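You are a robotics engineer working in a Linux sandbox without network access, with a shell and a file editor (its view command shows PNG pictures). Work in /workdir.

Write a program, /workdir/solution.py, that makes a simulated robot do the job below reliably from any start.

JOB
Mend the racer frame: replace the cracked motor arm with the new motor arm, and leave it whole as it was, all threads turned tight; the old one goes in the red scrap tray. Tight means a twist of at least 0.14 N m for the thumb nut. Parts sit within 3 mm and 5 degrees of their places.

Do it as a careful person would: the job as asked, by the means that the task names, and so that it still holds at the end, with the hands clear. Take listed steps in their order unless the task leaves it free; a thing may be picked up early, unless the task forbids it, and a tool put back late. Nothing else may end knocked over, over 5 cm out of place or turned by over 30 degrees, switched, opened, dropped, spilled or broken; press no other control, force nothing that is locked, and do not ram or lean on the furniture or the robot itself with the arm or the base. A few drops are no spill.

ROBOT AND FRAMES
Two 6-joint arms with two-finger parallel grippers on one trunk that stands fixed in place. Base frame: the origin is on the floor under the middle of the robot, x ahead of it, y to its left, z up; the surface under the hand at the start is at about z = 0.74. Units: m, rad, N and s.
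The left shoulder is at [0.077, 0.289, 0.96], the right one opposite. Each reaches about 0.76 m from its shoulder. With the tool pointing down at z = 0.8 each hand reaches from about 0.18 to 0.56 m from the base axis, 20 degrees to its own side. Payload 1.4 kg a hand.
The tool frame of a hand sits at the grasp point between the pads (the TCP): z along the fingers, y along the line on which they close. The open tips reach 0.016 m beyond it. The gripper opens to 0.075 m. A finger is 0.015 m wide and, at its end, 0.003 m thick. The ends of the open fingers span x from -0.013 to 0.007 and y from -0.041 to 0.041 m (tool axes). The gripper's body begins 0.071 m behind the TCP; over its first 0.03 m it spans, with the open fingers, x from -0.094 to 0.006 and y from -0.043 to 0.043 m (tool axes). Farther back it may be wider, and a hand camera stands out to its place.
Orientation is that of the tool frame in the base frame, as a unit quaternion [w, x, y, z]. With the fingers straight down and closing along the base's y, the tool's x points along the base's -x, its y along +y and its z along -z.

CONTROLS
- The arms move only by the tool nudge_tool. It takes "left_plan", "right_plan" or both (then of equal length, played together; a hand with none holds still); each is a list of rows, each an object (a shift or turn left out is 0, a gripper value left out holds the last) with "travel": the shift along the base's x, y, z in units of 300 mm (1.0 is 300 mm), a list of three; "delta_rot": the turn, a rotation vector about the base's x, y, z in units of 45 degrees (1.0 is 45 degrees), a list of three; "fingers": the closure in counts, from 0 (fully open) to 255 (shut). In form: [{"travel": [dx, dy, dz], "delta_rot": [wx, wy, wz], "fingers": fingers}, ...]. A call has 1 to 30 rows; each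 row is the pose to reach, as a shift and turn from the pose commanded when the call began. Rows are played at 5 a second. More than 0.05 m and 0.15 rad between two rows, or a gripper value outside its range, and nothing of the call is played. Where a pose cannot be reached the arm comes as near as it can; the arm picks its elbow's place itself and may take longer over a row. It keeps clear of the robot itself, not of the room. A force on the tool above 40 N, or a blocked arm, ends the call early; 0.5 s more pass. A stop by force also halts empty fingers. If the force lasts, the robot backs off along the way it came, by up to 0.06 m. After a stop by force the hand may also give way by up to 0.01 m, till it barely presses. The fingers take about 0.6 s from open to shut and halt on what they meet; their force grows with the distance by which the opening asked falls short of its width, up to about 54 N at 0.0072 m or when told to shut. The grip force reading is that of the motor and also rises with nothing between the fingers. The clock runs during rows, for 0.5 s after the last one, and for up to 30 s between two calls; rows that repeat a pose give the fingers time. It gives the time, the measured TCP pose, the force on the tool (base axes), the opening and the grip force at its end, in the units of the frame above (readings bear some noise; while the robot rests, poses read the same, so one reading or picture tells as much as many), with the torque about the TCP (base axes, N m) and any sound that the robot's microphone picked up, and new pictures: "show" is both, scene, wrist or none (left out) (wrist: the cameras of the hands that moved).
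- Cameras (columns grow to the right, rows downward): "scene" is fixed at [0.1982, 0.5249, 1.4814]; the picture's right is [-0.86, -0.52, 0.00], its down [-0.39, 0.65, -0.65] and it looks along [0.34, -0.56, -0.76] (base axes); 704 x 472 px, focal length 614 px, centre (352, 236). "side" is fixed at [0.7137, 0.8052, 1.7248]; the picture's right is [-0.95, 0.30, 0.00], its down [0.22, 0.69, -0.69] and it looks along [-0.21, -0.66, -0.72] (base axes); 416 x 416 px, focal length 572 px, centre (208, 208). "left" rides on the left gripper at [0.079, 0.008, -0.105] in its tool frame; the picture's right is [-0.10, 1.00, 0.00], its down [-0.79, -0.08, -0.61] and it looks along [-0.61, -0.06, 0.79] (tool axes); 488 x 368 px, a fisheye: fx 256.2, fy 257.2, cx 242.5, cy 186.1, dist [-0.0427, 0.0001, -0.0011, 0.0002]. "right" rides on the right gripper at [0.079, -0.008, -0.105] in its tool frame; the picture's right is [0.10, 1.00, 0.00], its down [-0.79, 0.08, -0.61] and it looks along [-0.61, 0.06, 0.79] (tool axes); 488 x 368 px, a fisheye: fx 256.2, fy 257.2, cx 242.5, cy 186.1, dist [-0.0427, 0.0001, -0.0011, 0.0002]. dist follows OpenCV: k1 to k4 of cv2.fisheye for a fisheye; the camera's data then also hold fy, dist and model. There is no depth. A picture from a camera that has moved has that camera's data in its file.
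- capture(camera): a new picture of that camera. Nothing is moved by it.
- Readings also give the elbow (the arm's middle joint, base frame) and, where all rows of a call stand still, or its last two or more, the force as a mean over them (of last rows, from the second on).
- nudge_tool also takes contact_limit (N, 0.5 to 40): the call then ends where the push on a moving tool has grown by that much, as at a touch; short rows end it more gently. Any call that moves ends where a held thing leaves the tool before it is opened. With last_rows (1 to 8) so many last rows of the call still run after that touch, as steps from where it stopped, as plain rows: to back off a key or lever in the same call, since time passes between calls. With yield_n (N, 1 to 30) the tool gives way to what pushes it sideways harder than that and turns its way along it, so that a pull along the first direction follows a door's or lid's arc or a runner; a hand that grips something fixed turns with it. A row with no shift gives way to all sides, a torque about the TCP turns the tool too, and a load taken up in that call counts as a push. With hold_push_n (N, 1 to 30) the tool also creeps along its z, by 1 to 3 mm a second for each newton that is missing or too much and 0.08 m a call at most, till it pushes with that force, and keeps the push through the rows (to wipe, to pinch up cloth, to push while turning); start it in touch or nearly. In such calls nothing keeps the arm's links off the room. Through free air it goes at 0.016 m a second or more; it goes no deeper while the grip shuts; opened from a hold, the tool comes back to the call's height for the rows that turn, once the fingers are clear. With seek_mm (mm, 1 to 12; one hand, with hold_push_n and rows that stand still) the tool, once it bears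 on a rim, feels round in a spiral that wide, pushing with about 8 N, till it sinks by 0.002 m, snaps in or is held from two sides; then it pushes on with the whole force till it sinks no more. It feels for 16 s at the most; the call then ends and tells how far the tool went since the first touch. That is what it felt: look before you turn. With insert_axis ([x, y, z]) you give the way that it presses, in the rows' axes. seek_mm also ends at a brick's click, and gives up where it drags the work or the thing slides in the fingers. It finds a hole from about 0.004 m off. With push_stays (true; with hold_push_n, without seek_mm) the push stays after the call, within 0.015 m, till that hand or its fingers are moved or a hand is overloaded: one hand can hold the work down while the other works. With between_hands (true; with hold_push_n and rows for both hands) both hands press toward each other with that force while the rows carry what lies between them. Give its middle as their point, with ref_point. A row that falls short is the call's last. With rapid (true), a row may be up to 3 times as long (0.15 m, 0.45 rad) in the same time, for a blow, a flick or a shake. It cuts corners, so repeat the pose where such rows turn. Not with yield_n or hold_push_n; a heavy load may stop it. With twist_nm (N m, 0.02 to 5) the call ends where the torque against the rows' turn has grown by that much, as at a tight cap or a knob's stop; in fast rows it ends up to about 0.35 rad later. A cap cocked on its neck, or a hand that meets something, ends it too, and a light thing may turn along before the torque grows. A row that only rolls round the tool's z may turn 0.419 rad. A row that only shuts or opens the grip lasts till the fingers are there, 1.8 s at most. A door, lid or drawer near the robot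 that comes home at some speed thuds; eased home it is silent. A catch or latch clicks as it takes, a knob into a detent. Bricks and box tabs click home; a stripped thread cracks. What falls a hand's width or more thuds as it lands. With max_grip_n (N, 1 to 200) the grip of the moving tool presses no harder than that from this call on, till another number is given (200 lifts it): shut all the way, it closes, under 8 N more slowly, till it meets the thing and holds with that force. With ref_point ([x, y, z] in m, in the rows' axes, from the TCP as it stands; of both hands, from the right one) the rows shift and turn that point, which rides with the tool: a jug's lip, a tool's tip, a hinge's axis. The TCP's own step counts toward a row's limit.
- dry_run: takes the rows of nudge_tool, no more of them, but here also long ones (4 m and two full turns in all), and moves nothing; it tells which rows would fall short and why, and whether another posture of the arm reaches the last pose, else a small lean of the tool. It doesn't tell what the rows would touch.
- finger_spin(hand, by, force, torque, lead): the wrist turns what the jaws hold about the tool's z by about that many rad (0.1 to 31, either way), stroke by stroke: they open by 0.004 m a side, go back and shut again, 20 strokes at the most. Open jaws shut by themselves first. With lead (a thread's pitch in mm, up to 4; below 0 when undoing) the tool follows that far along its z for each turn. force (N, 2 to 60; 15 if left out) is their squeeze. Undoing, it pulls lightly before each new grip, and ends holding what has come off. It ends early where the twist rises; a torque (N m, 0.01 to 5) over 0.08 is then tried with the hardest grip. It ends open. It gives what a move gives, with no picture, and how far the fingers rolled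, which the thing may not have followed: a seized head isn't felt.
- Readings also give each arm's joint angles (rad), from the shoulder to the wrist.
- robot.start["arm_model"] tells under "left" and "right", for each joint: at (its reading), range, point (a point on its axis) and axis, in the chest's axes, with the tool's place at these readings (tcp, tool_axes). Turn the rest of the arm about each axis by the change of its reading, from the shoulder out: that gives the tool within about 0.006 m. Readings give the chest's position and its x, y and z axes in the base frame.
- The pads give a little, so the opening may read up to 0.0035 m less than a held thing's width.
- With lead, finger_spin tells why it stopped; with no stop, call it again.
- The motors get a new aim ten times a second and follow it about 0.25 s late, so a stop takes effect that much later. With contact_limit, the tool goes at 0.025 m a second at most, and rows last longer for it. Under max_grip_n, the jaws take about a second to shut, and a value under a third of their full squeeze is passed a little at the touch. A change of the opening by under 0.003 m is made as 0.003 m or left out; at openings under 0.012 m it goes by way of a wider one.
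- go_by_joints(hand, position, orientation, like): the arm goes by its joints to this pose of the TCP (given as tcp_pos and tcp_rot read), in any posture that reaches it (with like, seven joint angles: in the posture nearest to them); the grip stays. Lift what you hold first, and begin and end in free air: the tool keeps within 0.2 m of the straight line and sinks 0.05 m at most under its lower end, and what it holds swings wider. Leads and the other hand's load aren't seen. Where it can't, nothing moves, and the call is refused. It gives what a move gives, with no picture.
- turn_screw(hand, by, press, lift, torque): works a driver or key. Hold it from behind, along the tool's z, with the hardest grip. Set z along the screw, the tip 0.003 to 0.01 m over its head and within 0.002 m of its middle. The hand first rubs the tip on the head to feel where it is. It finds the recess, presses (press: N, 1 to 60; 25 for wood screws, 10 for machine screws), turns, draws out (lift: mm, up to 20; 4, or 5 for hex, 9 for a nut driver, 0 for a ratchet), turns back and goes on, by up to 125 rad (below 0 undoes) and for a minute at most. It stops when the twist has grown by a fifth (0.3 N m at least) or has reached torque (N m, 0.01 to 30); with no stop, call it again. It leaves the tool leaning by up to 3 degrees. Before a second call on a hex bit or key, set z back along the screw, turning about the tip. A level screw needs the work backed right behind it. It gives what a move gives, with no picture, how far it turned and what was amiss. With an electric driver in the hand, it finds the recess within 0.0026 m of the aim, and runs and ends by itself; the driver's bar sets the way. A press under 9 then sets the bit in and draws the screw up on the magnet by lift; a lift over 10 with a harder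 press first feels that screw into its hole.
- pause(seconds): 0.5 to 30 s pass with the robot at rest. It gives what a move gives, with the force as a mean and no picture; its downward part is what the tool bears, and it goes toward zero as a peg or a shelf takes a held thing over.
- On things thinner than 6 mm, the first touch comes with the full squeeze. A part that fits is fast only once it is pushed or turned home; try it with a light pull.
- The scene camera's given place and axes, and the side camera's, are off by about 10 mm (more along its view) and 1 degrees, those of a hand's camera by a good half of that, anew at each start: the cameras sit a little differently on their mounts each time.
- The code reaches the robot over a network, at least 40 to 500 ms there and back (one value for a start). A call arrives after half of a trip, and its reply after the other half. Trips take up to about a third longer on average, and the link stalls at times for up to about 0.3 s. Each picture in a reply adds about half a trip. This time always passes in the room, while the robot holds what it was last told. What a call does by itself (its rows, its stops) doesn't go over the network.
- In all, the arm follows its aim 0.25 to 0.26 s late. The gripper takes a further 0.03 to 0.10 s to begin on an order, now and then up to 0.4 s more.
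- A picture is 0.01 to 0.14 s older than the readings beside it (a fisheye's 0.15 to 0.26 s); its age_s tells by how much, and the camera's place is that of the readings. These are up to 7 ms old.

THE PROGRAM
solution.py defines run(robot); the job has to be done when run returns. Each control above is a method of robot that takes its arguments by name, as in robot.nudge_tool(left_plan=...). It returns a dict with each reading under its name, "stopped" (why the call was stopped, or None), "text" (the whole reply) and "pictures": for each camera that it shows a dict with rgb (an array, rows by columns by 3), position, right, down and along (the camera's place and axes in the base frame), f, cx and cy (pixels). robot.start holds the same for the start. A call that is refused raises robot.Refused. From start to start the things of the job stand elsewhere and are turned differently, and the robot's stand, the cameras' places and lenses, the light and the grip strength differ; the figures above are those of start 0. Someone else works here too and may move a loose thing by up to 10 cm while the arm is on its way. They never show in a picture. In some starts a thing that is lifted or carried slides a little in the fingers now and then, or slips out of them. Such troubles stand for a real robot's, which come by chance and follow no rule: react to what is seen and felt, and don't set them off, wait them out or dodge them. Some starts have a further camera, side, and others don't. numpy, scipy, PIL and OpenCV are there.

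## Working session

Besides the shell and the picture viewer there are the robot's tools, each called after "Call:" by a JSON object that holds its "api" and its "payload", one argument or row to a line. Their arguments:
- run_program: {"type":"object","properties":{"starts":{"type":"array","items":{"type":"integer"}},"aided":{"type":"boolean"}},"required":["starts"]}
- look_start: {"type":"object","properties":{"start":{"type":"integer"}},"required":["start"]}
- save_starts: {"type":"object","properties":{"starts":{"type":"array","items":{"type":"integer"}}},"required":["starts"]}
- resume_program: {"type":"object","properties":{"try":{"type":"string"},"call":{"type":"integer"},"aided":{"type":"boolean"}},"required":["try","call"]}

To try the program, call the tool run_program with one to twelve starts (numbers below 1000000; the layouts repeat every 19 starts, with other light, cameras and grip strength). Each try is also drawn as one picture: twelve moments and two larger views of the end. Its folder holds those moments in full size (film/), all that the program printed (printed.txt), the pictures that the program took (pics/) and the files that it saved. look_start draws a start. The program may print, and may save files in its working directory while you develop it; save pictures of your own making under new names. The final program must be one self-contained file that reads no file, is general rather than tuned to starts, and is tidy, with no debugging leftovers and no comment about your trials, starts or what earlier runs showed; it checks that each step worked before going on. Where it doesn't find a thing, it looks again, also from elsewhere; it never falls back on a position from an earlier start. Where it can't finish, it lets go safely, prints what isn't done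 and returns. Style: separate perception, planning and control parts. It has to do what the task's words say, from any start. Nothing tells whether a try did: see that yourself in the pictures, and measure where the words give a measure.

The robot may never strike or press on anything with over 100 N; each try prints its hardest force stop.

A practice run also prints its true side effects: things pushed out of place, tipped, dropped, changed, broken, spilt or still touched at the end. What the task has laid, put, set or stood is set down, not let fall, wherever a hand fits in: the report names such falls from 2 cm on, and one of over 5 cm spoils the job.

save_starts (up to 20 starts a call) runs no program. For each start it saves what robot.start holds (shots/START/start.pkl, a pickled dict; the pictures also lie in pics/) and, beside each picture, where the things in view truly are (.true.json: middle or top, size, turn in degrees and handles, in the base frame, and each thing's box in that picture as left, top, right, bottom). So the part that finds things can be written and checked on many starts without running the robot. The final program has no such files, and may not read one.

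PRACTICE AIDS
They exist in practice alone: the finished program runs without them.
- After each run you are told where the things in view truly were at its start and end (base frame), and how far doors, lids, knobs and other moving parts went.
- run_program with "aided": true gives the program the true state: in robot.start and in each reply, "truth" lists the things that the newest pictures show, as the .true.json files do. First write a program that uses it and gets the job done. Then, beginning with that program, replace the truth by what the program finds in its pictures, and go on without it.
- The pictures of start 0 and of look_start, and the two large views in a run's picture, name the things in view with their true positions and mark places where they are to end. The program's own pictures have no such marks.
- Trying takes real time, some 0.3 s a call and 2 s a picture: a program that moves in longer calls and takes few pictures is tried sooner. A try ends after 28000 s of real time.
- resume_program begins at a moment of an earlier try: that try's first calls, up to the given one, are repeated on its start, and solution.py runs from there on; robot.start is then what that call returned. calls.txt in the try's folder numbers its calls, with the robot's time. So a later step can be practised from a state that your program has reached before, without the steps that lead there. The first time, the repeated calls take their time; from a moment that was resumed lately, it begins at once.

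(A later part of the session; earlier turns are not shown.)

```bash
cd /workdir/dev; cat plan.py hand.py
```

```text
TOOL_DOWN = np.diag([-1.0, 1.0, -1.0])
LEANS, FITTING_LEANS = np.array([10, 0, 20, -10, 30]) * DEG, np.array([10, 0, 20, 30]) * DEG
ROLLING_LEANS = np.array([-35, -25, -12, 0, 15, 30, 40]) * DEG
JOINT_MARGIN = 0.08
FULL_OPENING = 0.075
TRAVEL_HEIGHT = TABLE_HEIGHT + 0.08
LOW_OBSTACLES = 0.045
# The robot keeps its hands in front of its trunk, and in front of or above its plinth.
TRUNK_FRONT, PLINTH_FRONT, PLINTH_TOP = 0.13, 0.18, TABLE_HEIGHT + 0.11
# The hand's camera, its clear line of sight, and the corners of it and of the gripper's body, in the tool's frame.
HAND_EYE = np.array([79, 0, -105]) * MM
SIGHT_LINE = np.array([-0.29, 0, 0.957])
HAND_CORNERS = np.vstack([np.array([(x, side * y, -71) for x, y in ((-94, 43), (-44, 43), (6, 62)) for side in (-1, 0, 1)]) * MM,
                          HAND_EYE + np.array([(x, y, z) for x in (-20, 20) for y in (-28, 0, 28) for z in (-20, 20)]) * MM])
FINGER_BACKS = np.array([(x, y, z) for x, z in ((-40, -24), (-52, -35), (-64, -46)) for y in (-14, 14)]) * MM


def grip_pose(lean):
    """The tool's pose in a level frame at its fingertips; it leans so that the tips point away from the camera."""
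    axes = turn((0, -lean, 0)) @ TOOL_DOWN
    position = -axes @ (-0.5 * MM, 0, 10 * MM)
    position[2] = (16 * math.cos(lean) + 5.5 * abs(math.sin(lean))) * MM
    return pose(position, axes)


@dataclass
class Hold:
    """How an arm takes a part: the level frame at the fingertips, given in the part's frame, and the fingers' lean."""

    arm: Arm
    part: Part
    frame: np.ndarray
    lean: float
    grip: Grip

    @classmethod
    def upright(cls, arm, part, heading, lean):
        return cls(arm, part, flat_pose(*np.array(part.kind.grip.spot) * MM, heading), lean, part.kind.grip)

    @property
    def heading(self):
        return yaw_of(self.frame)

    @property
    def tool(self):
        return self.frame @ grip_pose(self.lean)

    @property
    def rolling(self):
        return self.grip is not self.part.kind.grip

    def lies(self):
        """Poses in which the hand, heading along x, can bring the part down on a level surface; the most upright first."""
        if not self.rolling:
            return [flat_pose(0, 0, 0, -self.heading)]
        frames = sorted((grip_pose(lean) @ inverse(self.tool) for lean in ROLLING_LEANS), key=tilt_of)
        return [raised(frame, -min(0, carry(frame, self.part.corners())[:, 2].min())) for frame in frames
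                if self.part.kind is NUT or abs(frame[2, 0]) < math.sin(15 * DEG)]

    def low_points(self, frame):
        """Points of the hand and of its camera's line of sight that come close to the table, with the part at a pose."""
        sight = np.linspace(self.frame[:3, 3], carry(self.tool, HAND_EYE), 8)[3:]
        points = carry(frame, np.vstack([carry(self.tool, np.vstack([HAND_CORNERS, FINGER_BACKS])), sight]))
        return points[points[:, 2] < TABLE_HEIGHT + LOW_OBSTACLES]


def rolling_holds(arm, part):
    """Holds across the round core of a part, in which a change of the fingers' lean rolls it."""
    fall, world = part.kind.fall, part.world
    core = carry(world, np.array(fall.core) * MM + (0, 0, 2 * MM))
    depth = min(7 * MM, core[2] - carry(world, part.corners())[:, 2].min() - 3 * MM)
    most_level = math.atan2(world[2, 0], -world[2, 1])
    for angle, lean in itertools.product(most_level + np.arange(0, 360, 15) * DEG, ROLLING_LEANS):
        axis = world[:3, :2] @ (math.cos(angle), math.sin(angle))
        if abs(axis[2]) < math.sin(32 * DEG):
            ahead = unit(np.cross(axis, (0, 0, 1)))
            frame = pose(core, np.column_stack([ahead, axis, np.cross(ahead, axis)])) @ pose((0, 0, -depth))
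            yield Hold(arm, part, inverse(world) @ frame, lean, Grip(fall.core, fall.girth, 25, 6))


@dataclass
class Sweep:
    """The headings between which a leaning hand can turn about a stud."""

    lean: float
    low: float
    high: float


class Planner:
    """Chooses holds, strokes and parking places that the arms reach without touching anything else."""

    def __init__(self, bench):
        self.bench, self.room, self.used_places, self.failed_tools = bench, None, [], []

    @staticmethod
    def ease(arm, tool, rise=0.015):
        """How far the joints stay from their limits at a tool pose and a little above it; negative if out of reach."""
        joints, reached = arm.joints_for(tool)
        xs, _, zs = carry(arm.chain.tool_at(joints), HAND_CORNERS).T
        if not reached or (xs < np.where(zs < PLINTH_TOP, PLINTH_FRONT, TRUNK_FRONT)).any():
            return -1.0
        above, reached = arm.joints_for(raised(tool, rise), joints)
        return min(map(arm.chain.margin, (joints, above))) - JOINT_MARGIN if reached else -1.0

    def clearance(self, points):
        """How far points lie from what isn't bare table, seen from above."""
        cells = np.round((points[..., :2] - WORK_AREA[0]) / CELL).astype(int)
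        return self.room[tuple(np.moveaxis(np.clip(cells, 0, np.array(self.room.shape) - 1), -1, 0))]

    def fits(self, tool, opening, part=None, frame=None):
        """Whether the open hand comes down to a pose clear of all things, one of which may be taken to lie elsewhere."""
        rings = np.array([finger_rings(opening, side, 0) for side in (-1, 1)])
        fingers = np.vstack([(rings[:, :-1] + share * np.diff(rings, axis=1)).reshape(-1, 3) for share in (0, 0.25, 0.5, 0.75)])
        points = np.vstack([carry(raised(tool, rise * MM), np.vstack([fingers, HAND_CORNERS])) for rise in range(0, 31, 6)])
        for thing in self.bench.things:
            if thing is not self.bench.table:
                local = carry(inverse(frame if thing is part else thing.world), points)
                if any(solid.holds(local, 1 * MM) for solid in thing.shape):
                    return False
        return carry(tool, HAND_CORNERS)[:, 2].min() > TABLE_HEIGHT + 10 * MM

    def rate(self, hold, frames):
        """How well a hold serves with its part at the best of some poses; negative if it doesn't."""
        rated = sorted(((self.ease(hold.arm, frame @ hold.tool), k) for k, frame in enumerate(frames)), reverse=True)
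        return next((ease for ease, k in rated
                     if ease > 0 and self.fits(frames[k] @ hold.tool, hold.grip.opening, hold.part, frames[k])), -1.0)

    def failures(self, tool):
        """How often the fingers have failed to get to a pose like this one."""
        twists = [twist_between(tool, failed, tool[:3, 3]) for failed in self.failed_tools]
        return sum(np.linalg.norm(twist[:3]) < 0.02 and np.linalg.norm(twist[3:]) < 25 * DEG for twist in twists)

    def best(self, holds, frame, goals, drawback):
        """The best of some holds for a part at a pose that also serves at one of the goals, or None."""
        best, best_worth = None, -math.inf
        for hold in holds:
            ease = self.rate(hold, [frame])
            if ease > 0 and len(goals):
                ease = min(ease, self.rate(hold, goals))
            failures = self.failures(frame @ hold.tool)
            if ease > 0 and not (len(goals) and failures > 1):
                crowded = (self.clearance(hold.low_points(frame)) < 0.012).sum()
                worth = min(ease, 0.25) - 0.1 * crowded - 0.3 * failures - drawback(hold)
                if worth > best_worth:
                    best, best_worth = hold, worth
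        return best

    def hold(self, part, arms, frame, goals=(), leans=LEANS):
        """A hold for an upright part at a pose that also serves at one of the goals, by the first arm that has one."""
        headings = (0, math.pi) if part.kind.symmetry else np.arange(-180, 180, 20) * DEG
        if part.kind is ARM and len(goals):
            headings = [math.pi]  # its holes then lie ahead of the fingers, where the camera shows them well

        def drawback(hold):
            return 0.2 * abs(hold.lean - LEANS[0]) + 0.02 * abs(wrap(yaw_of(frame) + hold.heading))

        holds = ([Hold.upright(arm, part, heading, lean) for lean in leans for heading in headings] for arm in arms)
        return next(filter(None, (self.best(options, frame, goals, drawback) for options in holds)), None)

    def any_hold(self, part):
        """A hold by which a part can be moved to a better place, and brought nearer to upright if it has toppled."""
        def drawback(hold):
            return max(tilt_of(hold.lies()[0]), 12 * DEG) + 0.2 * abs(hold.lean) + 0.5 * tilt_of(part.world @ hold.frame)

        arms = self.bench.arms.values()
        for leans in () if part.toppled else (LEANS, ROLLING_LEANS):
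            hold = self.hold(part, arms, part.world, leans=leans)
            if hold:
                return hold
        holds = [hold for arm in arms for hold in rolling_holds(arm, part) if part.kind.fall.girth and hold.lies()]
        return self.best(holds, part.world, (), drawback)

    def viewpoint(self, arm, spot, distance, swing, lean):
        """A tool pose from which the hand's camera sees a spot from a distance, turned and leaning about as asked."""
        x, y = spot[:2] - arm.chain.points[0, :2]
        options = sorted(itertools.product(np.arange(-90, 91, 15), np.arange(-30, 46, 15)),
                         key=lambda option: math.hypot(option[0] - swing, 2 * (option[1] - lean)))
        tools = [flat_pose(*spot, math.atan2(y, x) + swing * DEG) @ pose(rotation=grip_pose(lean * DEG)[:3, :3])
                 @ pose(-HAND_EYE - distance * SIGHT_LINE) for swing, lean in options]
        tools = [raised(tool, max(0, TRAVEL_HEIGHT - carry(tool, (0, 0, 0.016))[2])) for tool in tools]
        return next((tool for tool in tools if self.ease(arm, tool, 0) > 0 and self.fits(tool, FULL_OPENING)), None)

    def sweep(self, arm, seat):
        """The longest stroke about a stud, with no more lean than it takes."""
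        headings = np.arange(-90, 91, 5) * DEG
        best = Sweep(0.0, 0.0, 0.0)
        for lean in np.arange(10, 36, 5) * DEG:
            tools = [flat_pose(*carry(seat, (0, 0, 7 * MM)), heading) @ grip_pose(lean) for heading in headings]
            steps = np.diff(np.r_[0, [self.ease(arm, tool, 0.006) > 0 for tool in tools], 0])
            for first, end in zip(np.flatnonzero(steps > 0), np.flatnonzero(steps < 0)):
                if headings[end - 1] - headings[first] > best.high - best.low + 12 * DEG:
                    best = Sweep(lean, headings[first], headings[end - 1])
        return best

    def bare_places(self, hold, lie):
        """Poses on bare table, not used before, for a held part that lies like this; those near the racer first."""
        spots = np.stack(np.meshgrid(*(np.arange(low, high, 4 * CELL) for low, high in WORK_AREA.T)), -1).reshape(-1, 2)
        spots = spots[np.linalg.norm(spots - hold.arm.chain.points[0, :2], axis=1) < 0.48]
        for used in self.used_places:
            spots = spots[np.linalg.norm(spots - used, axis=1) > 0.02]
        options = []
        for heading in np.arange(-90, 91, 30) * DEG:
            frame = flat_pose(0, 0, TABLE_HEIGHT, heading) @ lie
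            spine, low = (spots[:, None] + points[:, :2]
                          for points in (carry(frame, hold.part.along(hold.part.kind.spine)), hold.low_points(frame)))
            free = self.clearance(spine).min(1) * (self.clearance(low) > 0.012).all(1)
            away = np.linalg.norm(spine.mean(1) - self.bench.jig.world[:2, 3], axis=1)
            costs = away - 4 * np.minimum(free, 0.055) + 0.03 * abs(heading)
            options += [(cost, *spot, heading) for cost, spot in zip(costs[free > 0.036], spots[free > 0.036])]
        return (flat_pose(x, y, TABLE_HEIGHT, heading) @ lie for _, x, y, heading in sorted(options))

    def parking(self, hold, acceptable):
        """A pose at which a held part can be set down, or None."""
        for lie in hold.lies():
            for frame in self.bare_places(hold, lie):
                if self.rate(hold, [frame]) > 0.12 and (hold.rolling or acceptable(frame)):
                    self.used_places.append(frame[:2, 3])
                    return frame
        return None


PRESSING_FORCE = 4.5
# How far each joint's command must lead the joint before friction lets it follow, in rad.
DEAD_BAND = np.array([5, 15, 11, 12, 8, 7]) * 1e-3


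class Setback(Exception):
    """Something went wrong that trying again may mend."""


def between(start, goal, step, angle=0.1):
    """Poses from one pose to another in steps that slow down at the end."""
    twist = twist_between(start, goal, start[:3, 3])
    count = max(1, math.ceil(max(np.linalg.norm(twist[:3]) / step, np.linalg.norm(twist[3:]) / angle)))
    shares = np.arange(1, count + 1) / count
    if count > 1:
        shares = np.r_[shares[:-1], 1 - 0.4 / count, 1 - 0.12 / count, 1]
    return [nudged(start, twist * share, start[:3, 3]) for share in shares]


class Hand:
    """Commands one arm, and keeps track of the pose that it was last told to take."""

    def __init__(self, robot, bench, side):
        self.robot, self.bench, self.side, self.arm = robot, bench, side, bench.arms[side]
        self.reply, self.aim_joints, self.hold = robot.start, self.arm.joints, None
        self.resting = self.squeezing = False

    @property
    def pressing(self):
        """Whether the tool bears on something below it."""
        return self.reply[self.side + "_force"][2] > PRESSING_FORCE

    def _plan(self, rows):
        """Rows of joint angles and openings as the robot takes them, with long ones cut in pieces."""
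        tool_at, last, plan = self.arm.chain.tool_at, self.aim_joints, []
        for joints, opening in rows:
            twist = twist_between(tool_at(last), tool_at(joints), tool_at(last)[:3, 3])
            count = max(1, math.ceil(max(np.linalg.norm(twist[:3]) / 0.046, np.linalg.norm(twist[3:]) / 0.147)))
            plan += [(last + (joints - last) * k / count, opening) for k in range(1, count + 1)]
            last = joints
        return plan

    def _row(self, joints, opening):
        aim = self.arm.chain.tool_at(self.aim_joints)
        twist = twist_between(aim, self.arm.chain.tool_at(joints), aim[:3, 3])
        row = {"travel": (twist[:3] / 0.3).tolist(), "delta_rot": (twist[3:] / (45 * DEG)).tolist()}
        if opening is not None:
            row["fingers"] = int(round(255 * (1 - min(1.0, opening / FULL_OPENING))))
        return row

    def play(self, rows, show="wrist", **options):
        """Command a list of (joint angles, opening or None) rows, and take a picture at the end."""
        self.resting = False
        while rows:
            rows = self._plan(rows)
            batch, rows = rows[:30], rows[30:]
            if batch[-1][1] is not None:
                self.squeezing = batch[-1][1] == 0
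            self.reply = self.robot.nudge_tool(**{self.side + "_plan": [self._row(*row) for row in batch]},
                                               show="none" if rows else show, **options)
            self.arm.note(self.reply)
            cut_short = self.reply["stopped"] or "out of reach" in self.reply["text"]
            self.aim_joints = self.arm.joints if cut_short else batch[-1][0]
            if self.side in self.reply.get("pictures", {}):
                self.bench.views[self.side] = View(self.reply["pictures"][self.side])
            if self.hold and (self.arm.opening < 0.6 * self.hold.grip.width * MM or "left the tool" in self.reply["text"]):
                part, self.hold = self.hold.part, None
                part.lose()
                raise Setback(f"the {part.kind.name} slipped out of the fingers")
            if self.reply["stopped"]:
                raise Setback(f"the {self.side} arm was stopped: {self.reply['stopped']}")

    def wait(self):
        """Stand still for a moment, and take a new picture."""
        self.play([(self.aim_joints, None)] * 3)

    def rows_along(self, poses, opening=None):
        """Rows through true tool poses, each joint led by its dead band in the way it is going."""
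        rows, last = [], self.arm.joints
        for goal in poses:
            joints = self.arm.joints_for(goal, last)[0]
            rows.append((self.arm.chain.within(joints + DEAD_BAND * np.clip((joints - last) / 0.002, -1, 1)), opening))
            last = joints
        return rows + rows[-1:]

    def glide(self, goal, step=0.01, opening=None):
        self.play(self.rows_along(between(self.arm.world, goal, step), opening))

    def bringing(self, frame):
        """The tool pose that brings the held part to a pose."""
        return frame @ inverse(self.hold.part.state)

    def lowest(self, tool):
        """The height of the fingertips or of the lowest point of the load, at a tool pose."""
        points = [(0, 0, 0.016)]
        if self.hold:
            points += list(carry(self.hold.part.state, self.hold.part.corners()))
        return carry(tool, points)[:, 2].min()

    def above(self, tool):
        return raised(tool, max(0.0, TRAVEL_HEIGHT - self.lowest(tool)))

    def travel(self, goal, opening=None):
        """Go up to a safe height and across, the way the joints turn, to above a pose."""
        if self.squeezing and not self.hold:
            self.open(self.arm.opening + 15 * MM)
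        start, end = self.above(self.arm.world), self.above(goal)
        first, last = self.arm.joints_for(start, self.arm.joints)[0], self.arm.joints_for(end)[0]
        count = math.ceil(np.abs(last - first).max() / 0.1) + 1
        shares = (1 - np.cos(np.arange(1, count) / count * math.pi)) / 4 + np.arange(1, count) / count / 2
        across = [self.above(self.arm.world_at(first + (last - first) * share)) for share in shares]
        rise = between(self.arm.world, start, 0.015)
        rows = self.rows_along(rise + across + [end])
        self.play([(joints, opening if k >= len(rise) else None) for k, (joints, _) in enumerate(rows)])

    def steer(self, goal):
        """One small correction toward a pose: each joint is pushed on by what it still lacks."""
        miss = self.arm.joints_for(goal, self.arm.joints)[0] - self.arm.joints
        way = np.sign(miss) * (np.abs(miss) > 0.0008)
        lead = self.aim_joints - self.arm.joints
        lead = np.where(way, way * np.clip(way * lead, 0.25 * DEAD_BAND, 3 * DEAD_BAND), 0.8 * lead)
        self.play([(self.arm.chain.within(self.arm.joints + lead + 0.85 * miss), None)] * 2)

    def open(self, opening):
        """Stop pushing, then open the fingers."""
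        self.hold = None
        self.play([(self.arm.joints, None)] * 2 + [(self.arm.joints, opening)] * 4)

    def shut(self, force):
        self.play([(self.aim_joints, 0.0)] * 7, max_grip_n=force)
```

```bash
cd /workdir/dev; cat all.py sv.py dbg.py dv.py; ls /workdir/runs | tail -30; ls /workdir/runs/026_start156/snaps | tail -30 | head -5; grep -n "" /workdir/runs/026_start156/dbg.txt | sed -n '1,10p'
```

```text
for _f in ('geo','cam','kin','solids','shapes','belief','fit','find','lying','arm','bench','plan','hand','skills','job','dv'): exec(compile(open(f'/workdir/dev/{_f}.py').read(),_f+'.py','exec'))
from mont import mont
def shot(n):
    st=pickle.load(open(f'/workdir/shots/{n}/start.pkl','rb'))
    th=[t for f in glob.glob(f'/workdir/shots/{n}/pics/*.true.json') for t in json.load(open(f))['things']]
    b=[t for t in th if t['name']=='racer body'][0]; a=[t for t in th if t['name']=='motor arm' and t['centre'][2]<0.77][0]; tr=[t for t in th if t['name']=='scrap tray'][0]
    return st,b,a,tr
class Fake:
    Refused=Exception
    def __init__(s,start): s.start=start
_reps={}
def state(run,n,after=True):
    d=glob.glob(f'/workdir/runs/{run}*')[0]
    if d not in _reps:
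        f=d+'/start.pkl'
        if not os.path.exists(f): f=pickle.load(open(sorted(glob.glob(d+'/step*.pkl'))[0],'rb'))['start']
        _reps[d]=Repair(Fake(pickle.load(open(f,'rb'))))
    rep=_reps[d]; b,a,name,t,reaches,P,truth=pickle.load(open(d+'/snaps/%04d.pkl'%n,'rb'))
    unsnap(rep,a if after else b); P['rgb']=cv2.imdecode(P['rgb'],1); B=rep.bench; B.views[name]=View(P)
    return rep,B,name,(None if t is None else B.belief.nodes[t]),reaches,truth
exec(open('/workdir/dev/all.py').read())
ims=[]
for n in sys.argv[2:]:
    rep,B,name,*_=state(sys.argv[1],abs(int(n)),int(n)>0); im=draw(B,name,2 if len(sys.argv)<5 else 1); cv2.putText(im,n,(5,20),0,0.7,(255,255,255),2); ims.append(im)
c=2 if len(ims) in (2,4) else 3
while len(ims)%c and len(ims)>1: ims.append(ims[0]*0)
cv2.imwrite('/workdir/v/s.png',np.vstack([np.hstack(ims[i:i+c]) for i in range(0,len(ims),c)]))
LOG=open('dbg.txt','w',buffering=1)
def dp(*a): print(*a,file=LOG)
class SystemExit_(Exception): pass
class Rec:
    def __init__(s,r): s._r=r; s.start=r.start; s.Refused=r.Refused; s.n=0; s.last=r.start; s.pics={}
    def __getattr__(s,name):
        if name.startswith('_'): raise AttributeError(name)
        def f(**kw):
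            o=getattr(s._r,name)(**kw); s.n+=1
            if 'clock' in o or 'truth' in o: s.last=o
            s.pics.update(o.get('pictures',{}))
            if o.get('stopped'): dp('   [%d] STOPPED'%s.n,o['stopped'])
            for l in o['text'].split('\n'):
                if l and ('out of reach' in l or not l.startswith(('left','right','chest','clock','taken'))): dp('   [%d] >'%s.n,l[:300])
            return o
        return f
CENTRES={'motor arm':(69.5,0,17.5),'cracked motor arm':(69.5,0,17.5),'clamp plate':(0,0,10),'thumb nut':(0,0,8),'scrap tray':(0,0,14)}
def terr(R,part):
    c=carry(part.world,np.array(CENTRES[part.kind.name])*MM); T=[t for t in R.last.get('truth',[]) if t['name']==part.kind.name]
    if not T: return ''
    t=min(T,key=lambda t:np.linalg.norm(t['centre']-c))
    return ' | %s true %s y%.0f t%.0f err %s'%(part.kind.name[:5],(np.array(t['centre'])*1000-(0,0,740)).round().astype(int),t['yaw'],t.get('tilt',0),(c-t['centre'])/MM)
def instrument(R,rep):
    B=rep.bench; os.makedirs('snaps',exist_ok=True)
    def wrap_(cls,name,post):
        old=getattr(cls,name)
        def f(self,*a,**k):
            r=old(self,*a,**k); post(self,r,*a,**k); return r
        setattr(cls,name,f)
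    def pre(cls,*ns):
        for name in ns:
            def mk(old,name):
                def f(self,*a,**k):
                    dp('[%d] -- %s'%(R.n,name)); return old(self,*a,**k)
                return f
            setattr(cls,name,mk(getattr(cls,name),name))
    pre(Handler,'seek','close_in','take_hold','draw_out','let_go','set_down','park','offer','rest')
    pre(NutDriver,'start_on_thread','run_down','tighten'); pre(Hand,'wait')
    wrap_(NutDriver,'catch_thread',lambda s,r,*a: dp('    catch ->',r))
    wrap_(Bench,'adopt',lambda s,r,name,part,fr: dp('    adopt',fp(part.world),'parent' if part.parent else '',terr(R,part)))
    wrap_(Handler,'hunt',lambda s,r,part,spot,d,reach: dp('[%d]   hunt'%R.n,(spot/MM).round()[:2],d,' '.join('%.2f %s t%.0f;'%(a,(carry(f,np.array(part.kind.fall.core)*MM)/MM-(0,0,740)).round().astype(int),tilt_of(f)/DEG) for a,f in r)))
    wrap_(Planner,'any_hold',lambda s,r,part: dp('    any_hold',r and (r.arm.side,round(yaw_of(part.world@r.frame)/DEG),round(r.lean/DEG),round(tilt_of(r.lies()[0])/DEG))))
    old_obs=Bench.observe
    LAST=[]
    wrap_(Sighting,'confirm',lambda s,r,*a,**k: LAST.append(sshow(B,s,r)))
    def obs(self,name,target=None):
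        before=snap(rep); LAST.clear(); reaches=None; r=old_obs(self,name,target); load=self.load_of(name); A=self.arms[name]
        s='[%d] %s tip %s w%.1f F%s %s'%(R.n,'ok ' if r else 'BAD',fp(A.world@pose((0,0,0.016),TOOL_DOWN))[:4],A.opening/MM,np.array(R.last.get(name+'_force',[0])),' '.join(LAST))
        if load: s+=' held %s'%fp(inverse(self.body.world)@raised(load.world,0.74))+terr(R,load)
        elif isinstance(target,Part): s+=(' h %.2f'%(target.state[2,3]/MM-33) if target.kind is NUT and target.parent else '')+terr(R,target)
        dp(s)
        P=dict(R.pics[name]); P['rgb']=cv2.imencode('.png',np.asarray(P['rgb']))[1]
        pickle.dump((before,snap(rep),name,None if target is None else self.belief.nodes.index(target),reaches,P,R.last.get('truth')),open('snaps/%04d.pkl'%R.n,'wb'))
        return r
    Bench.observe=obs
    wrap_(Bench,'search',lambda s,r,name,part,*a,**k: dp('    search',name,part.kind.name,'%.2f'%r[0],fp(r[1])))
    wrap_(Bench,'register',lambda s,r,name: dp('    register',name,r))
    wrap_(Planner,'hold',lambda s,r,*a,**k: dp('    hold',r and (r.arm.side,round(r.heading/DEG),round(r.lean/DEG))))
    wrap_(Planner,'sweep',lambda s,r,*a,**k: dp('    sweep',np.array([r.lean,r.low,r.high])/DEG))
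    wrap_(Planner,'parking',lambda s,r,*a,**k: dp('    parking',None if r is None else fp(r)))
    wrap_(Bench,'parting',lambda s,r,*a: dp('[%d] height %.1f racer lift %.1f'%(R.n,r[0]/MM,r[1]/MM),[(t['centre'],t.get('tilt')) for t in R.last.get('truth',[]) if t['name']=='racer body']))
    wrap_(Handler,'offer',lambda s,r,*a: dp('    offer ->',np.array(r)/MM))
    wrap_(NutDriver,'stroke',lambda s,r,*a: dp('      turns %.2f'%s.turns))
    RAW=open('raw.pkl','wb')
    old_play=Hand.play
    def play(self,rows,show='wrist',**k):
        old_play(self,rows,show,**k)
        pickle.dump((R.n,self.side,self.aim_joints,self.arm.joints,{k:v for k,v in self.reply.items() if k not in('pictures','text')}),RAW); RAW.flush()
        if show=='none': dp('[%d]     T %s F %s w%.1f g%.0f'%(R.n,self.reply[self.side+'_torque'],self.reply[self.side+'_force'],self.arm.opening/MM,self.reply[self.side+'_gripper_force']))
    Hand.play=play
def run(robot):
    R=Rec(robot); first=0; S=None
    if robot.start['clock']>1:
        cands=[pickle.load(open(f,'rb')) for f in sorted(glob.glob('/workdir/runs/*/step*.pkl'),reverse=True)]
        S=[c for c in cands if c['clock']==robot.start['clock'] and c['pos']==robot.start['left_tcp_pos']][0]
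        R.start=pickle.load(open(S['start'],'rb')); first=S['k']; R.n=S['n']
    else: pickle.dump(robot.start,open('start.pkl','wb'))
    R.pics.update(R.start['pictures'])
    rep=Repair(R); instrument(R,rep)
    if S: unsnap(rep,S['snap'])
    drops=dict(globals().get('DROPS',{}).get(int(os.getcwd().split('start')[-1]) if 'start' in os.getcwd() else -1,{})); old_travel=Hand.travel
    def travel(self,goal,opening=None):
        if self.hold and k in drops:
            up,dx,dy=drops.pop(k); part=self.hold.part; dp('[%d] INJECT DROP'%R.n)
            if up is None: old_travel(self,goal,opening); up=1
            top=pose((dx*MM,dy*MM,up*MM))@self.arm.world; rows=self.rows_along(between(self.arm.world,raised(top,0.02),0.012))
            self.hold=None; m=max(1,round(up/12))
            self.play([(j,None if i<m else (part.kind.grip.width+10)*MM) for i,(j,_) in enumerate(rows[:m+2])]+[(rows[m+1][0],None)]*4)
            part.lose()
            rep.handler.refresh(); dp('[%d] DROPPED'%R.n,[(t['name'],t['centre'],t['yaw'],t.get('tilt')) for t in R.last['truth'] if t['name']==part.kind.name])
            self.wait(); dp('[%d] DROPPED'%R.n,[(t['name'],t['centre'],t['yaw'],t.get('tilt')) for t in R.last['truth'] if t['name']==part.kind.name])
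            if globals().get('STOP_AT_DROP'): raise SystemExit_()
            raise Setback(f"the {part.kind.name} slipped out of the fingers")
        old_travel(self,goal,opening)
    Hand.travel=travel
    for k,(name,step) in list(enumerate(rep.steps()+[('withdraw',rep.withdraw)]))[first:]:
        if k>=globals().get('STOP',99): return
        for attempt in range(globals().get('TRIES',6)):
            if R.n and 'clock' in R.last: pickle.dump(dict(k=k,n=R.n,clock=R.last['clock'],pos=R.last['left_tcp_pos'],snap=snap(rep),start=S['start'] if S else os.path.abspath('start.pkl')),open('step%04d.pkl'%R.n,'wb'))
            dp('[%d] ==== STEP %d %s'%(R.n,k,name))
            try:
                step(); break
            except SystemExit_:
                pickle.dump(dict(k=k,n=R.n,clock=R.last['clock'],pos=R.last['left_tcp_pos'],snap=snap(rep),start=S['start'] if S else os.path.abspath('start.pkl')),open('step%04d.pkl'%R.n,'wb')); return
            except (Setback,robot.Refused) as e:
                dp('[%d] SETBACK'%R.n,e); print('[%d] step %d:'%(R.n,k),e)
        else:
            print('NOT DONE',name); return
    print('done',R.n)
import pickle,glob,json,time,sys,os
np.set_printoptions(linewidth=220,suppress=True,precision=1)
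U=np.array([MM,MM,MM,DEG,DEG,DEG])
def draw(B,name,sc=2,view=None):
    view=view or B.views[name]; bodies=B.things+B.covers(name)
    back=inverse(B.cameras[name].world); fr=np.array([back@b.world for b in bodies]); ol=Outline(view,[b.shape for b in bodies],fr,len(bodies))
    im=cv2.resize((255*(view.rgb[:,:,::-1]/255)**0.8).astype(np.uint8),None,fx=sc,fy=sc,interpolation=cv2.INTER_CUBIC)
    if len(ol.points):
        f,cl=ol.match(fr,1.5); g=ol.gaps(fr,f)[0]
        for p,gg,c in zip(view.project(ol.seen(fr)),g,cl):
            x,y=np.round((p+.5)*sc-.5).astype(int); im[max(y,0):y+1+(sc>1),max(x,0):x+1+(sc>1)]=(0,255,255) if abs(gg)<1 and c>.3 else (0,0,255)
    return im
def names(B):
    n={B.jig:'jig',B.body:'body',B.plate:'plate',B.spare:'new',B.tray:'tray',B.table:'table'}
    n.update({p:'crk' if p.kind is CRACKED else 'a%d'%k for k,p in enumerate(B.fitted)}); n.update({p:'n%d'%k for k,p in enumerate(B.nuts)})
    return n
def sshow(B,S,ok):
    n=names(B); g=S.group
    s=('' if ok else '!')+('racer' if len(g)>1 else n.get(g[0],'?'))+' %d/%d'%(S.agreeing.sum(),S.expected.sum())
    if len(g)>1: s+=' ('+' '.join('%s %d/%d'%(n[b],a,e) for b,a,e in zip(g,S.agreeing,S.expected) if e and n[b] in ('n0','n1','new','plate','crk'))+')'
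    return s
def fp(fr): return np.r_[fr[:3,3]/MM-(0,0,740),yaw_of(fr)/DEG,tilt_of(fr)/DEG]
def snap(rep):
    B=rep.bench; nodes=B.belief.nodes; ix=lambda n: None if n is None else nodes.index(n); H=rep.handler.hands
    return dict(doubt=B.belief.doubt.copy(),nodes=[{k:(ix(v) if k=='parent' else v.name if k=='kind' else v) for k,v in n.__dict__.items() if k in ('state','parent','placed','kind','joints','pictured_joints','read','opening')} for n in nodes],
      hands={s:(h.aim_joints,h.resting,h.hold and (ix(h.hold.part),h.hold.frame,h.hold.lean,h.hold.rolling and dict(h.hold.grip.__dict__))) for s,h in H.items()},cracked=ix(rep.cracked),seat=rep.seat,turns=[d.turns for d in rep.drivers],sweeps=[d.sweep and (d.sweep.lean,d.sweep.low,d.sweep.high) for d in rep.drivers],squeezing={s:h.squeezing for s,h in H.items()},used=list(rep.handler.planner.used_places),failed=list(rep.handler.planner.failed_tools))
def unsnap(rep,S):
    B=rep.bench; nodes=B.belief.nodes; B.belief.doubt=np.pad(S['doubt'],(0,len(B.belief.doubt)-len(S['doubt']))); K={k.name:k for k in (ARM,CRACKED,NUT,PLATE,TRAY,BOX)}
    for n,d in zip(nodes,S['nodes']):
        for k,v in d.items(): setattr(n,k,(None if v is None else nodes[v]) if k=='parent' else K[v] if k=='kind' else v)
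        if 'kind' in d: n.shape=n.kind.shape
    for s,(aim,r,hold) in S['hands'].items():
        h=rep.handler.hands[s]; h.aim_joints,h.resting=aim,r; h.hold=hold and (Hold.upright(h.arm,nodes[hold[0]],*hold[1:]) if len(hold)==3 else Hold(h.arm,nodes[hold[0]],hold[1],hold[2],Grip(**hold[3]) if hold[3] else nodes[hold[0]].kind.grip))
    rep.cracked=None if S['cracked'] is None else nodes[S['cracked']]; rep.seat=S['seat']
    for d,t in zip(rep.drivers,S.get('turns',(0,0))): d.turns=t
    for d,t in zip(rep.drivers,S.get('sweeps',(None,None))): d.sweep=t and Sweep(*t)
    rep.handler.planner.used_places=list(S.get('used',[])); rep.handler.planner.failed_tools=list(S.get('failed',[]))
    for s,q in S.get('squeezing',{}).items(): rep.handler.hands[s].squeezing=q
024_start138
024_start139
024_start140
024_start141
024_start142
024_start143
025_start144
025_start145
025_start146
025_start147
025_start148
025_start149
025_start150
025_start151
025_start152
025_start153
025_start154
025_start155
026_start156
026_start157
026_start158
026_start159
026_start160
026_start161
026_start162
026_start163
026_start164
026_start165
026_start166
026_start167
0346.pkl
0347.pkl
0348.pkl
0349.pkl
0350.pkl
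1:[0] ==== STEP 0 finding the racer and its cracked arm
2:    register scene True
3:    register scene True
4:    register side True
5:    register left True
6:    search scene motor arm 1.00 [585.  363.    0.  154.7   0. ]
7:    search side motor arm 0.99 [585.  372.    0.  164.7   0. ]
8:    search scene scrap tray 0.75 [528.  -87.    0.  -90.3   0. ]
9:    search side scrap tray 0.63 [528.  -93.    0.  -90.3   0. ]
10:[0] ==== STEP 1 taking a thumb nut off
```

```bash
cd /workdir/dev; export OMP_NUM_THREADS=1 OPENBLAS_NUM_THREADS=1; python3 sv.py 026_start156 199 200 201 202; cat /workdir/runs/026_start156/printed.txt | head -40
```

```text
[198] step 4: the cracked motor arm is nowhere to be seen
[233] step 4: the cracked motor arm is nowhere to be seen
[268] step 4: the cracked motor arm is nowhere to be seen
[306] step 4: the cracked motor arm is nowhere to be seen
[341] step 4: the cracked motor arm is nowhere to be seen
[376] step 4: the cracked motor arm is nowhere to be seen
NOT DONE putting the cracked arm in the scrap trayTraceback (most recent call last):
  File "/workdir/dev/sv.py", line 4, in <module>
    rep,B,name,*_=state(sys.argv[1],abs(int(n)),int(n)>0); im=draw(B,name,2 if len(sys.argv)<5 else 1); cv2.putText(im,n,(5,20),0,0.7,(255,255,255),2); ims.append(im)
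                  ~~~~~^^^^^^^^^^^^^^^^^^^^^^^^^^^^^^^^^^
  File "<string>", line 18, in state
FileNotFoundError: [Errno 2] No such file or directory: '/workdir/runs/026_start156/snaps/0199.pkl'
```

```bash
cd /workdir/dev; export OMP_NUM_THREADS=1 OPENBLAS_NUM_THREADS=1; grep -n -A32 "STEP 4" /workdir/runs/026_start156/dbg.txt | head -90 | cut -c1-220; ls /workdir/runs/026_start156/snaps | awk '$1>="0150" && $1<="0205"' | tr '\n' ' '
```

```text
217:[138] ==== STEP 4 putting the cracked arm in the scrap tray
218-    search scene receiver box 0.54 [321. 201.   0.  80.   0.]
219-    search side receiver box 0.72 [318. 201.   0.  85.   0.]
220-    hold ('right', 180, 30)
221-[140] -- rest
222-[141] -- close_in
223-[142] ok  tip [491.1  80.   67.1  40.3] w34.2 F[-2.9 -2.9 -0.4] racer 878/1050 (crk 68/79) | crack true [482 100  40] y-133 t0 err [ 2.  -3.   0.5]
224-[143] ok  tip [483.9  96.2  28.5  46.5] w34.2 F[ 1.7  2.2 -0.5] racer 753/830 (crk 73/78) | crack true [482 100  40] y-133 t0 err [ 1.7 -3.5  0.5]
225-[144] ok  tip [486.3  98.   34.2  46.9] w34.2 F[-0.5 -0.9 -0.5] racer 842/922 (crk 72/78) | crack true [482 100  40] y-133 t0 err [ 1.7 -3.7  0.5]
226-[145] ok  tip [486.3 101.8  40.1  47.2] w34.2 F[0.9 0.1 0. ] racer 885/961 (crk 78/80) | crack true [482 100  40] y-133 t0 err [ 1.7 -3.8  0.5]
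227-[146] ok  tip [489.  104.7  32.6  47.3] w34.2 F[ 1.1  0.8 -0.2] racer 828/922 (crk 68/80) | crack true [482 100  40] y-133 t0 err [ 1.6 -3.9  0.5]
228-[147] ok  tip [488.1 103.6  28.6  47.2] w34.2 F[ 0.1 -0.1  1.2] racer 816/889 (crk 77/81) | crack true [482 100  40] y-133 t0 err [ 1.6 -4.1  0.5]
229-[148] ok  tip [487.2 101.6  24.5  47.1] w34.2 F[-3.4 -1.5  0.1] racer 773/818 (crk 67/78) | crack true [482 100  40] y-133 t0 err [ 1.5 -4.2  0.5]
230-[149] -- take_hold
231-[149] ok  tip [486.7 100.1  22.8  46.7] w15.1 F[-2.  -1.1  0.5] crk 68/81 !crk 66/72 racer 702/758 () held [  -1.5    0.7   22.7 -133.     0.3] | crack true [482 101  41] y-133 t0 err [ 0.9 -4.7 -0.5]
232-[149] -- draw_out
233-[150] height 23.8 racer lift -0.4 [([0.53, 0.15, 0.763], 0)]
234-[150] ok  tip [485.9  99.1  23.8  46.7] w15.1 F[ 0.3  0.  -0.5] crk 74/80 !crk 74/80 racer 716/755 () held [  -2.1   -0.4   23.1 -132.9    0.8] | crack true [481 100  41] y-133 t0 err [ 1.1 -4.8  0.5]
235-[151] height 23.3 racer lift -0.7 [([0.53, 0.15, 0.763], 0)]
236-[151] ok  tip [485.7  99.2  23.3  46.4] w15.1 F[ 0.2 -0.8  0.5] crk 74/82 !crk 75/81 racer 714/753 () held [  -1.9   -0.3   22.5 -133.1    0.9] | crack true [481 100  41] y-133 t0 err [ 0.9 -4.7  0. ]
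237-[152] height 23.1 racer lift -0.6 [([0.53, 0.15, 0.763], 0)]
238-[152] ok  tip [485.8  99.1  23.1  46.4] w15.1 F[1.6 2.1 0.4] crk 71/80 !crk 74/85 racer 708/748 () held [  -1.7    0.    22.4 -133.     0.8] | crack true [481 100  41] y-133 t0 err [ 0.9 -4.7 -0.2]
239-[153] height 23.0 racer lift -0.3 [([0.529, 0.15, 0.763], 0)]
240-[153] ok  tip [485.7  98.9  23.2  46.4] w15.1 F[ 3.3  2.6 -1.8] crk 70/81 !crk 72/85 racer 684/748 () held [  -1.7   -0.1   22.5 -132.9    0.8] | crack true [481 100  41] y-133 t0 err [ 0.9 -5.  -0.1]
241-[154] height 23.2 racer lift -0.2 [([0.529, 0.15, 0.763], 0)]
242-[154] ok  tip [485.8  98.9  23.3  46.4] w15.1 F[ 2.  2. -2.] crk 72/82 crk 80/86 racer 708/756 () held [  -1.5   -0.1   23.  -132.9    0.4] | crack true [481  99  41] y-133 t0 err [ 0.9 -4.1 -0.1]
243-[155] height 27.8 racer lift -0.2 [([0.53, 0.15, 0.763], 0)]
244-[155] ok  tip [486.4  99.2  27.6  46.5] w15.1 F[ 0.9  2.  -1.5] crk 72/80 crk 80/86 racer 720/777 () held [  -1.     0.4   27.6 -132.9    0.2] | crack true [482 100  46] y-133 t1 err [ 0.4 -4.8 -0.7]
245-[156] height 31.0 racer lift -0.2 [([0.53, 0.15, 0.763], 0)]
246-[156] ok  tip [483.1  98.3  31.3  46.6] w14.8 F[ 1.4  0.6 -1.5] crk 81/85 !crk 83/90 racer 717/783 () held [  -4.4   -0.4   30.7 -132.7    0.7] | crack true [479  99  49] y-133 t0 err [ 0.3 -4.6  0.1]
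247-[157] ok  tip [478.8  94.4  37.3  46.6] w14.8 F[ 1.8  2.6 -1. ] crk 85/90 !crk 82/90 racer 731/802 () held [  -8.7   -4.3   35.2 -132.6    2.1] | crack true [475  95  55] y-133 t2 err [ 0.3 -4.3  0.2]
248-[157] -- set_down
249-[158] ok  tip [530.1 -79.5  76.5  89.4] w14.8 F[-1.1 -0.5 -1.2] crk 98/115 crk 113/119 racer 377/437 () tray 182/206 held [   0.2 -162.9   77.1  -89.8    0.6] | crack true [530 -79  94] y-89 t1 err [ 0.1 -6.3  0.4]
--
335:[198] ==== STEP 4 putting the cracked arm in the scrap tray
336-[198] -- seek
337-[198] -- rest
338-[200] ok  tip [484.8 -83.8 154.7 -36.8] w74.8 F[-3.7 -2.4 -1. ] racer 459/515 ()
339-[200] -- rest
340-[201] ok  tip [ 519.2 -151.7  153.2   82.9] w74.8 F[-3.7 -0.6 -1.4] racer 538/632 ()
341-[201] -- rest
342-[202] ok  tip [ 483.8 -120.5  146.7   23.1] w74.8 F[1.3 0.7 0.1] racer 842/989 ()
343-[202]   hunt [ 520. -107.] 0.28 
344-[202] -- rest
345-[203] ok  tip [463.6  -5.8 140.7 -28.3] w74.8 F[-2.5 -2.8 -0.2] racer 1030/1121 ()
346-[203] -- rest
347-[204] ok  tip [504.6 -73.8 144.6  91.8] w74.8 F[-1.   0.4  0. ] racer 735/842 ()
348-[204] -- rest
349-[205] ok  tip [463.  -50.9 137.9  31.5] w74.8 F[ 2.6  2.  -0.9] racer 836/923 ()
350-[205]   hunt [500. -30.] 0.28 
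351-[205] -- rest
352-[206] ok  tip [ 470.2 -176.9  140.9  -48. ] w74.8 F[ 0.1  0.4 -1.1] racer 77/77 ()
353-[206] -- rest
354-[207] ok  tip [ 488.1 -253.4  143.4   71. ] w74.8 F[-1.2 -1.  -0.4] racer 163/175 ()
355-[207] -- rest
356-[208] ok  tip [ 497.5 -208.   148.1   11.5] w74.8 F[-1.8 -1.  -0.1] racer 932/1084 ()
357-[208]   hunt [ 500. -210.] 0.28 
358-[208] -- rest
359-[209] ok  tip [292.3 -31.7 146.5 -11.3] w74.8 F[1.7 2.3 0.1] racer 436/491 ()
360-[209] -- rest
361-[210] ok  tip [313.4 -72.3 143.1 108.6] w74.8 F[ 1.   1.  -0.4] racer 913/1041 ()
362-[210] -- rest
363-[211] ok  tip [297.9 -28.2 144.1  48.5] w74.8 F[-0.7 -1.2 -0.7] racer 140/140 ()
364-[211]   hunt [300. -30.] 0.28 
365-[211] -- rest
366-[212] ok  tip [ 269.8 -181.8  143.8  -39.3] w74.8 F[1.1 1.1 0.6] racer 367/370 ()
367-[212] -- rest
--
415:[233] ==== STEP 4 putting the cracked arm in the scrap tray
416-[233] -- seek
417-[233] -- rest
418-[235] ok  tip [486.5 -79.7 153.3 -36.8] w74.8 F[-4.8 -2.8 -1. ] racer 468/530 ()
419-[235] -- rest
420-[236] ok  tip [ 516.8 -150.3  150.1   82.8] w74.8 F[-1.4 -0.2 -0.2] racer 491/587 ()
421-[236] -- rest
422-[237] ok  tip [ 481.7 -123.   147.4   22.9] w74.8 F[ 1.6 -0.4  0.1] racer 871/999 ()
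423-[237]   hunt [ 520. -107.] 0.28 
424-[237] -- rest
425-[238] ok  tip [462.9  -7.9 141.  -28.5] w74.8 F[-1.  -2.9 -0.1] racer 996/1105 ()
426-[238] -- rest
427-[239] ok  tip [503.3 -73.2 147.8  91.9] w74.8 F[-0.8 -0.2  0.2] racer 750/860 ()
428-[239] -- rest
429-[240] ok  tip [462.6 -51.1 137.4  31.4] w74.8 F[2.3 2.1 0.3] racer 826/922 ()
430-[240]   hunt [500. -30.] 0.28 
431-[240] -- rest
432-[241] ok  tip [ 472.9 -177.   141.3  -48.1] w74.8 F[1.  0.8 0.4] racer 76/76 ()
433-[241] -- rest
434-[242] ok  tip [ 489.3 -253.   143.3   71.4] w74.8 F[-1.6  1.4 -0.3] racer 164/183 ()
435-[242] -- rest
436-[243] ok  tip [ 496.6 -209.5  147.8   11.6] w74.8 F[-2.5 -0.4 -0.2] racer 930/1077 ()
0150.pkl 0151.pkl 0152.pkl 0153.pkl 0154.pkl 0155.pkl 0156.pkl 0157.pkl 0158.pkl 0159.pkl 0160.pkl 0162.pkl 0163.pkl 0165.pkl 0166.pkl 0167.pkl 0168.pkl 0169.pkl 0170.pkl 0171.pkl 0172.pkl 0173.pkl 0174.pkl 0175.pkl 0176.pkl 0177.pkl 0178.pkl 0179.pkl 0181.pkl 0182.pkl 0183.pkl 0184.pkl 0185.pkl 0186.pkl 0187.pkl 0188.pkl 0189.pkl 0190.pkl 0191.pkl 0192.pkl 0193.pkl 0194.pkl 0195.pkl 0196.pkl 0197.pkl 0198.pkl 0200.pkl 0201.pkl 0202.pkl 0203.pkl 0204.pkl 
```

```bash
cd /workdir/dev; export OMP_NUM_THREADS=1 OPENBLAS_NUM_THREADS=1; sed -n 249,270p /workdir/runs/026_start156/dbg.txt | cut -c1-220;  python3 sv.py 026_start156 160 162 163 200 201 202
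```

```text
[158] ok  tip [530.1 -79.5  76.5  89.4] w14.8 F[-1.1 -0.5 -1.2] crk 98/115 crk 113/119 racer 377/437 () tray 182/206 held [   0.2 -162.9   77.1  -89.8    0.6] | crack true [530 -79  94] y-89 t1 err [ 0.1 -6.3  0.4]
[159] ok  tip [ 519.8 -106.    15.5   88.5] w14.8 F[ 0.6 -0.8 -0.7] !crk 54/114 !crk 50/114 !racer 50/79 () tray 289/389 held [  -8.8 -189.5   16.1  -90.7    0.8] | crack true [ 520 -103   33] y-90 t1 err [-0.2 -8.8  0.4
[160] ok  tip [ 520.5 -105.4    8.6   87.8] w14.8 F[-1.3 -1.1  3.3] !crk 31/114 !crk 31/114 !racer 28/38 () tray 254/365 held [  -7.2 -188.9    9.4  -91.4    0.6] | crack true [ 521 -102   26] y-90 t0 err [-0.6 -9.2  0.5
[160] -- let_go
[162] BAD tip [ 523.  -104.5   34.    88.1] w33.9 F[1.2 0.1 0. ] racer 66/110 () !crk 5/136 | crack true [ 521 -102   21] y-91 t0 err [-0.8 -9.1  0.5]
[162] -- wait
[163] BAD tip [ 523.4 -104.5   34.8   88.2] w33.9 F[ 1.  -0.3 -1.3] racer 66/118 () !crk 7/136 | crack true [ 521 -102   21] y-91 t0 err [-0.8 -9.1  0.5]
[163] -- seek
[163] -- rest
[165] ok  tip [484.7 -74.8 142.2 -35.7] w74.8 F[ 1.   0.7 -0.1] racer 468/523 ()
[165] -- rest
[166] ok  tip [ 516.9 -149.3  147.9   82.6] w74.8 F[ 0.2 -0.1 -0.4] racer 500/572 ()
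[166] -- rest
[167] ok  tip [ 479.9 -123.9  145.2   23. ] w74.8 F[1.3 0.7 1.2] racer 857/972 ()
[167]   hunt [ 520. -107.] 0.28 
[167] -- rest
[168] ok  tip [465.2  -4.9 141.  -28.6] w74.8 F[-1.5 -1.1 -1.1] racer 985/1086 ()
[168] -- rest
[169] ok  tip [503.2 -73.9 146.1  92. ] w74.8 F[ 0.3 -0.7  0.1] racer 753/854 ()
[169] -- rest
[170] ok  tip [462.3 -53.  137.1  31.7] w74.8 F[3.1 1.  0.2] racer 822/914 ()
[170]   hunt [500. -30.] 0.28 
```

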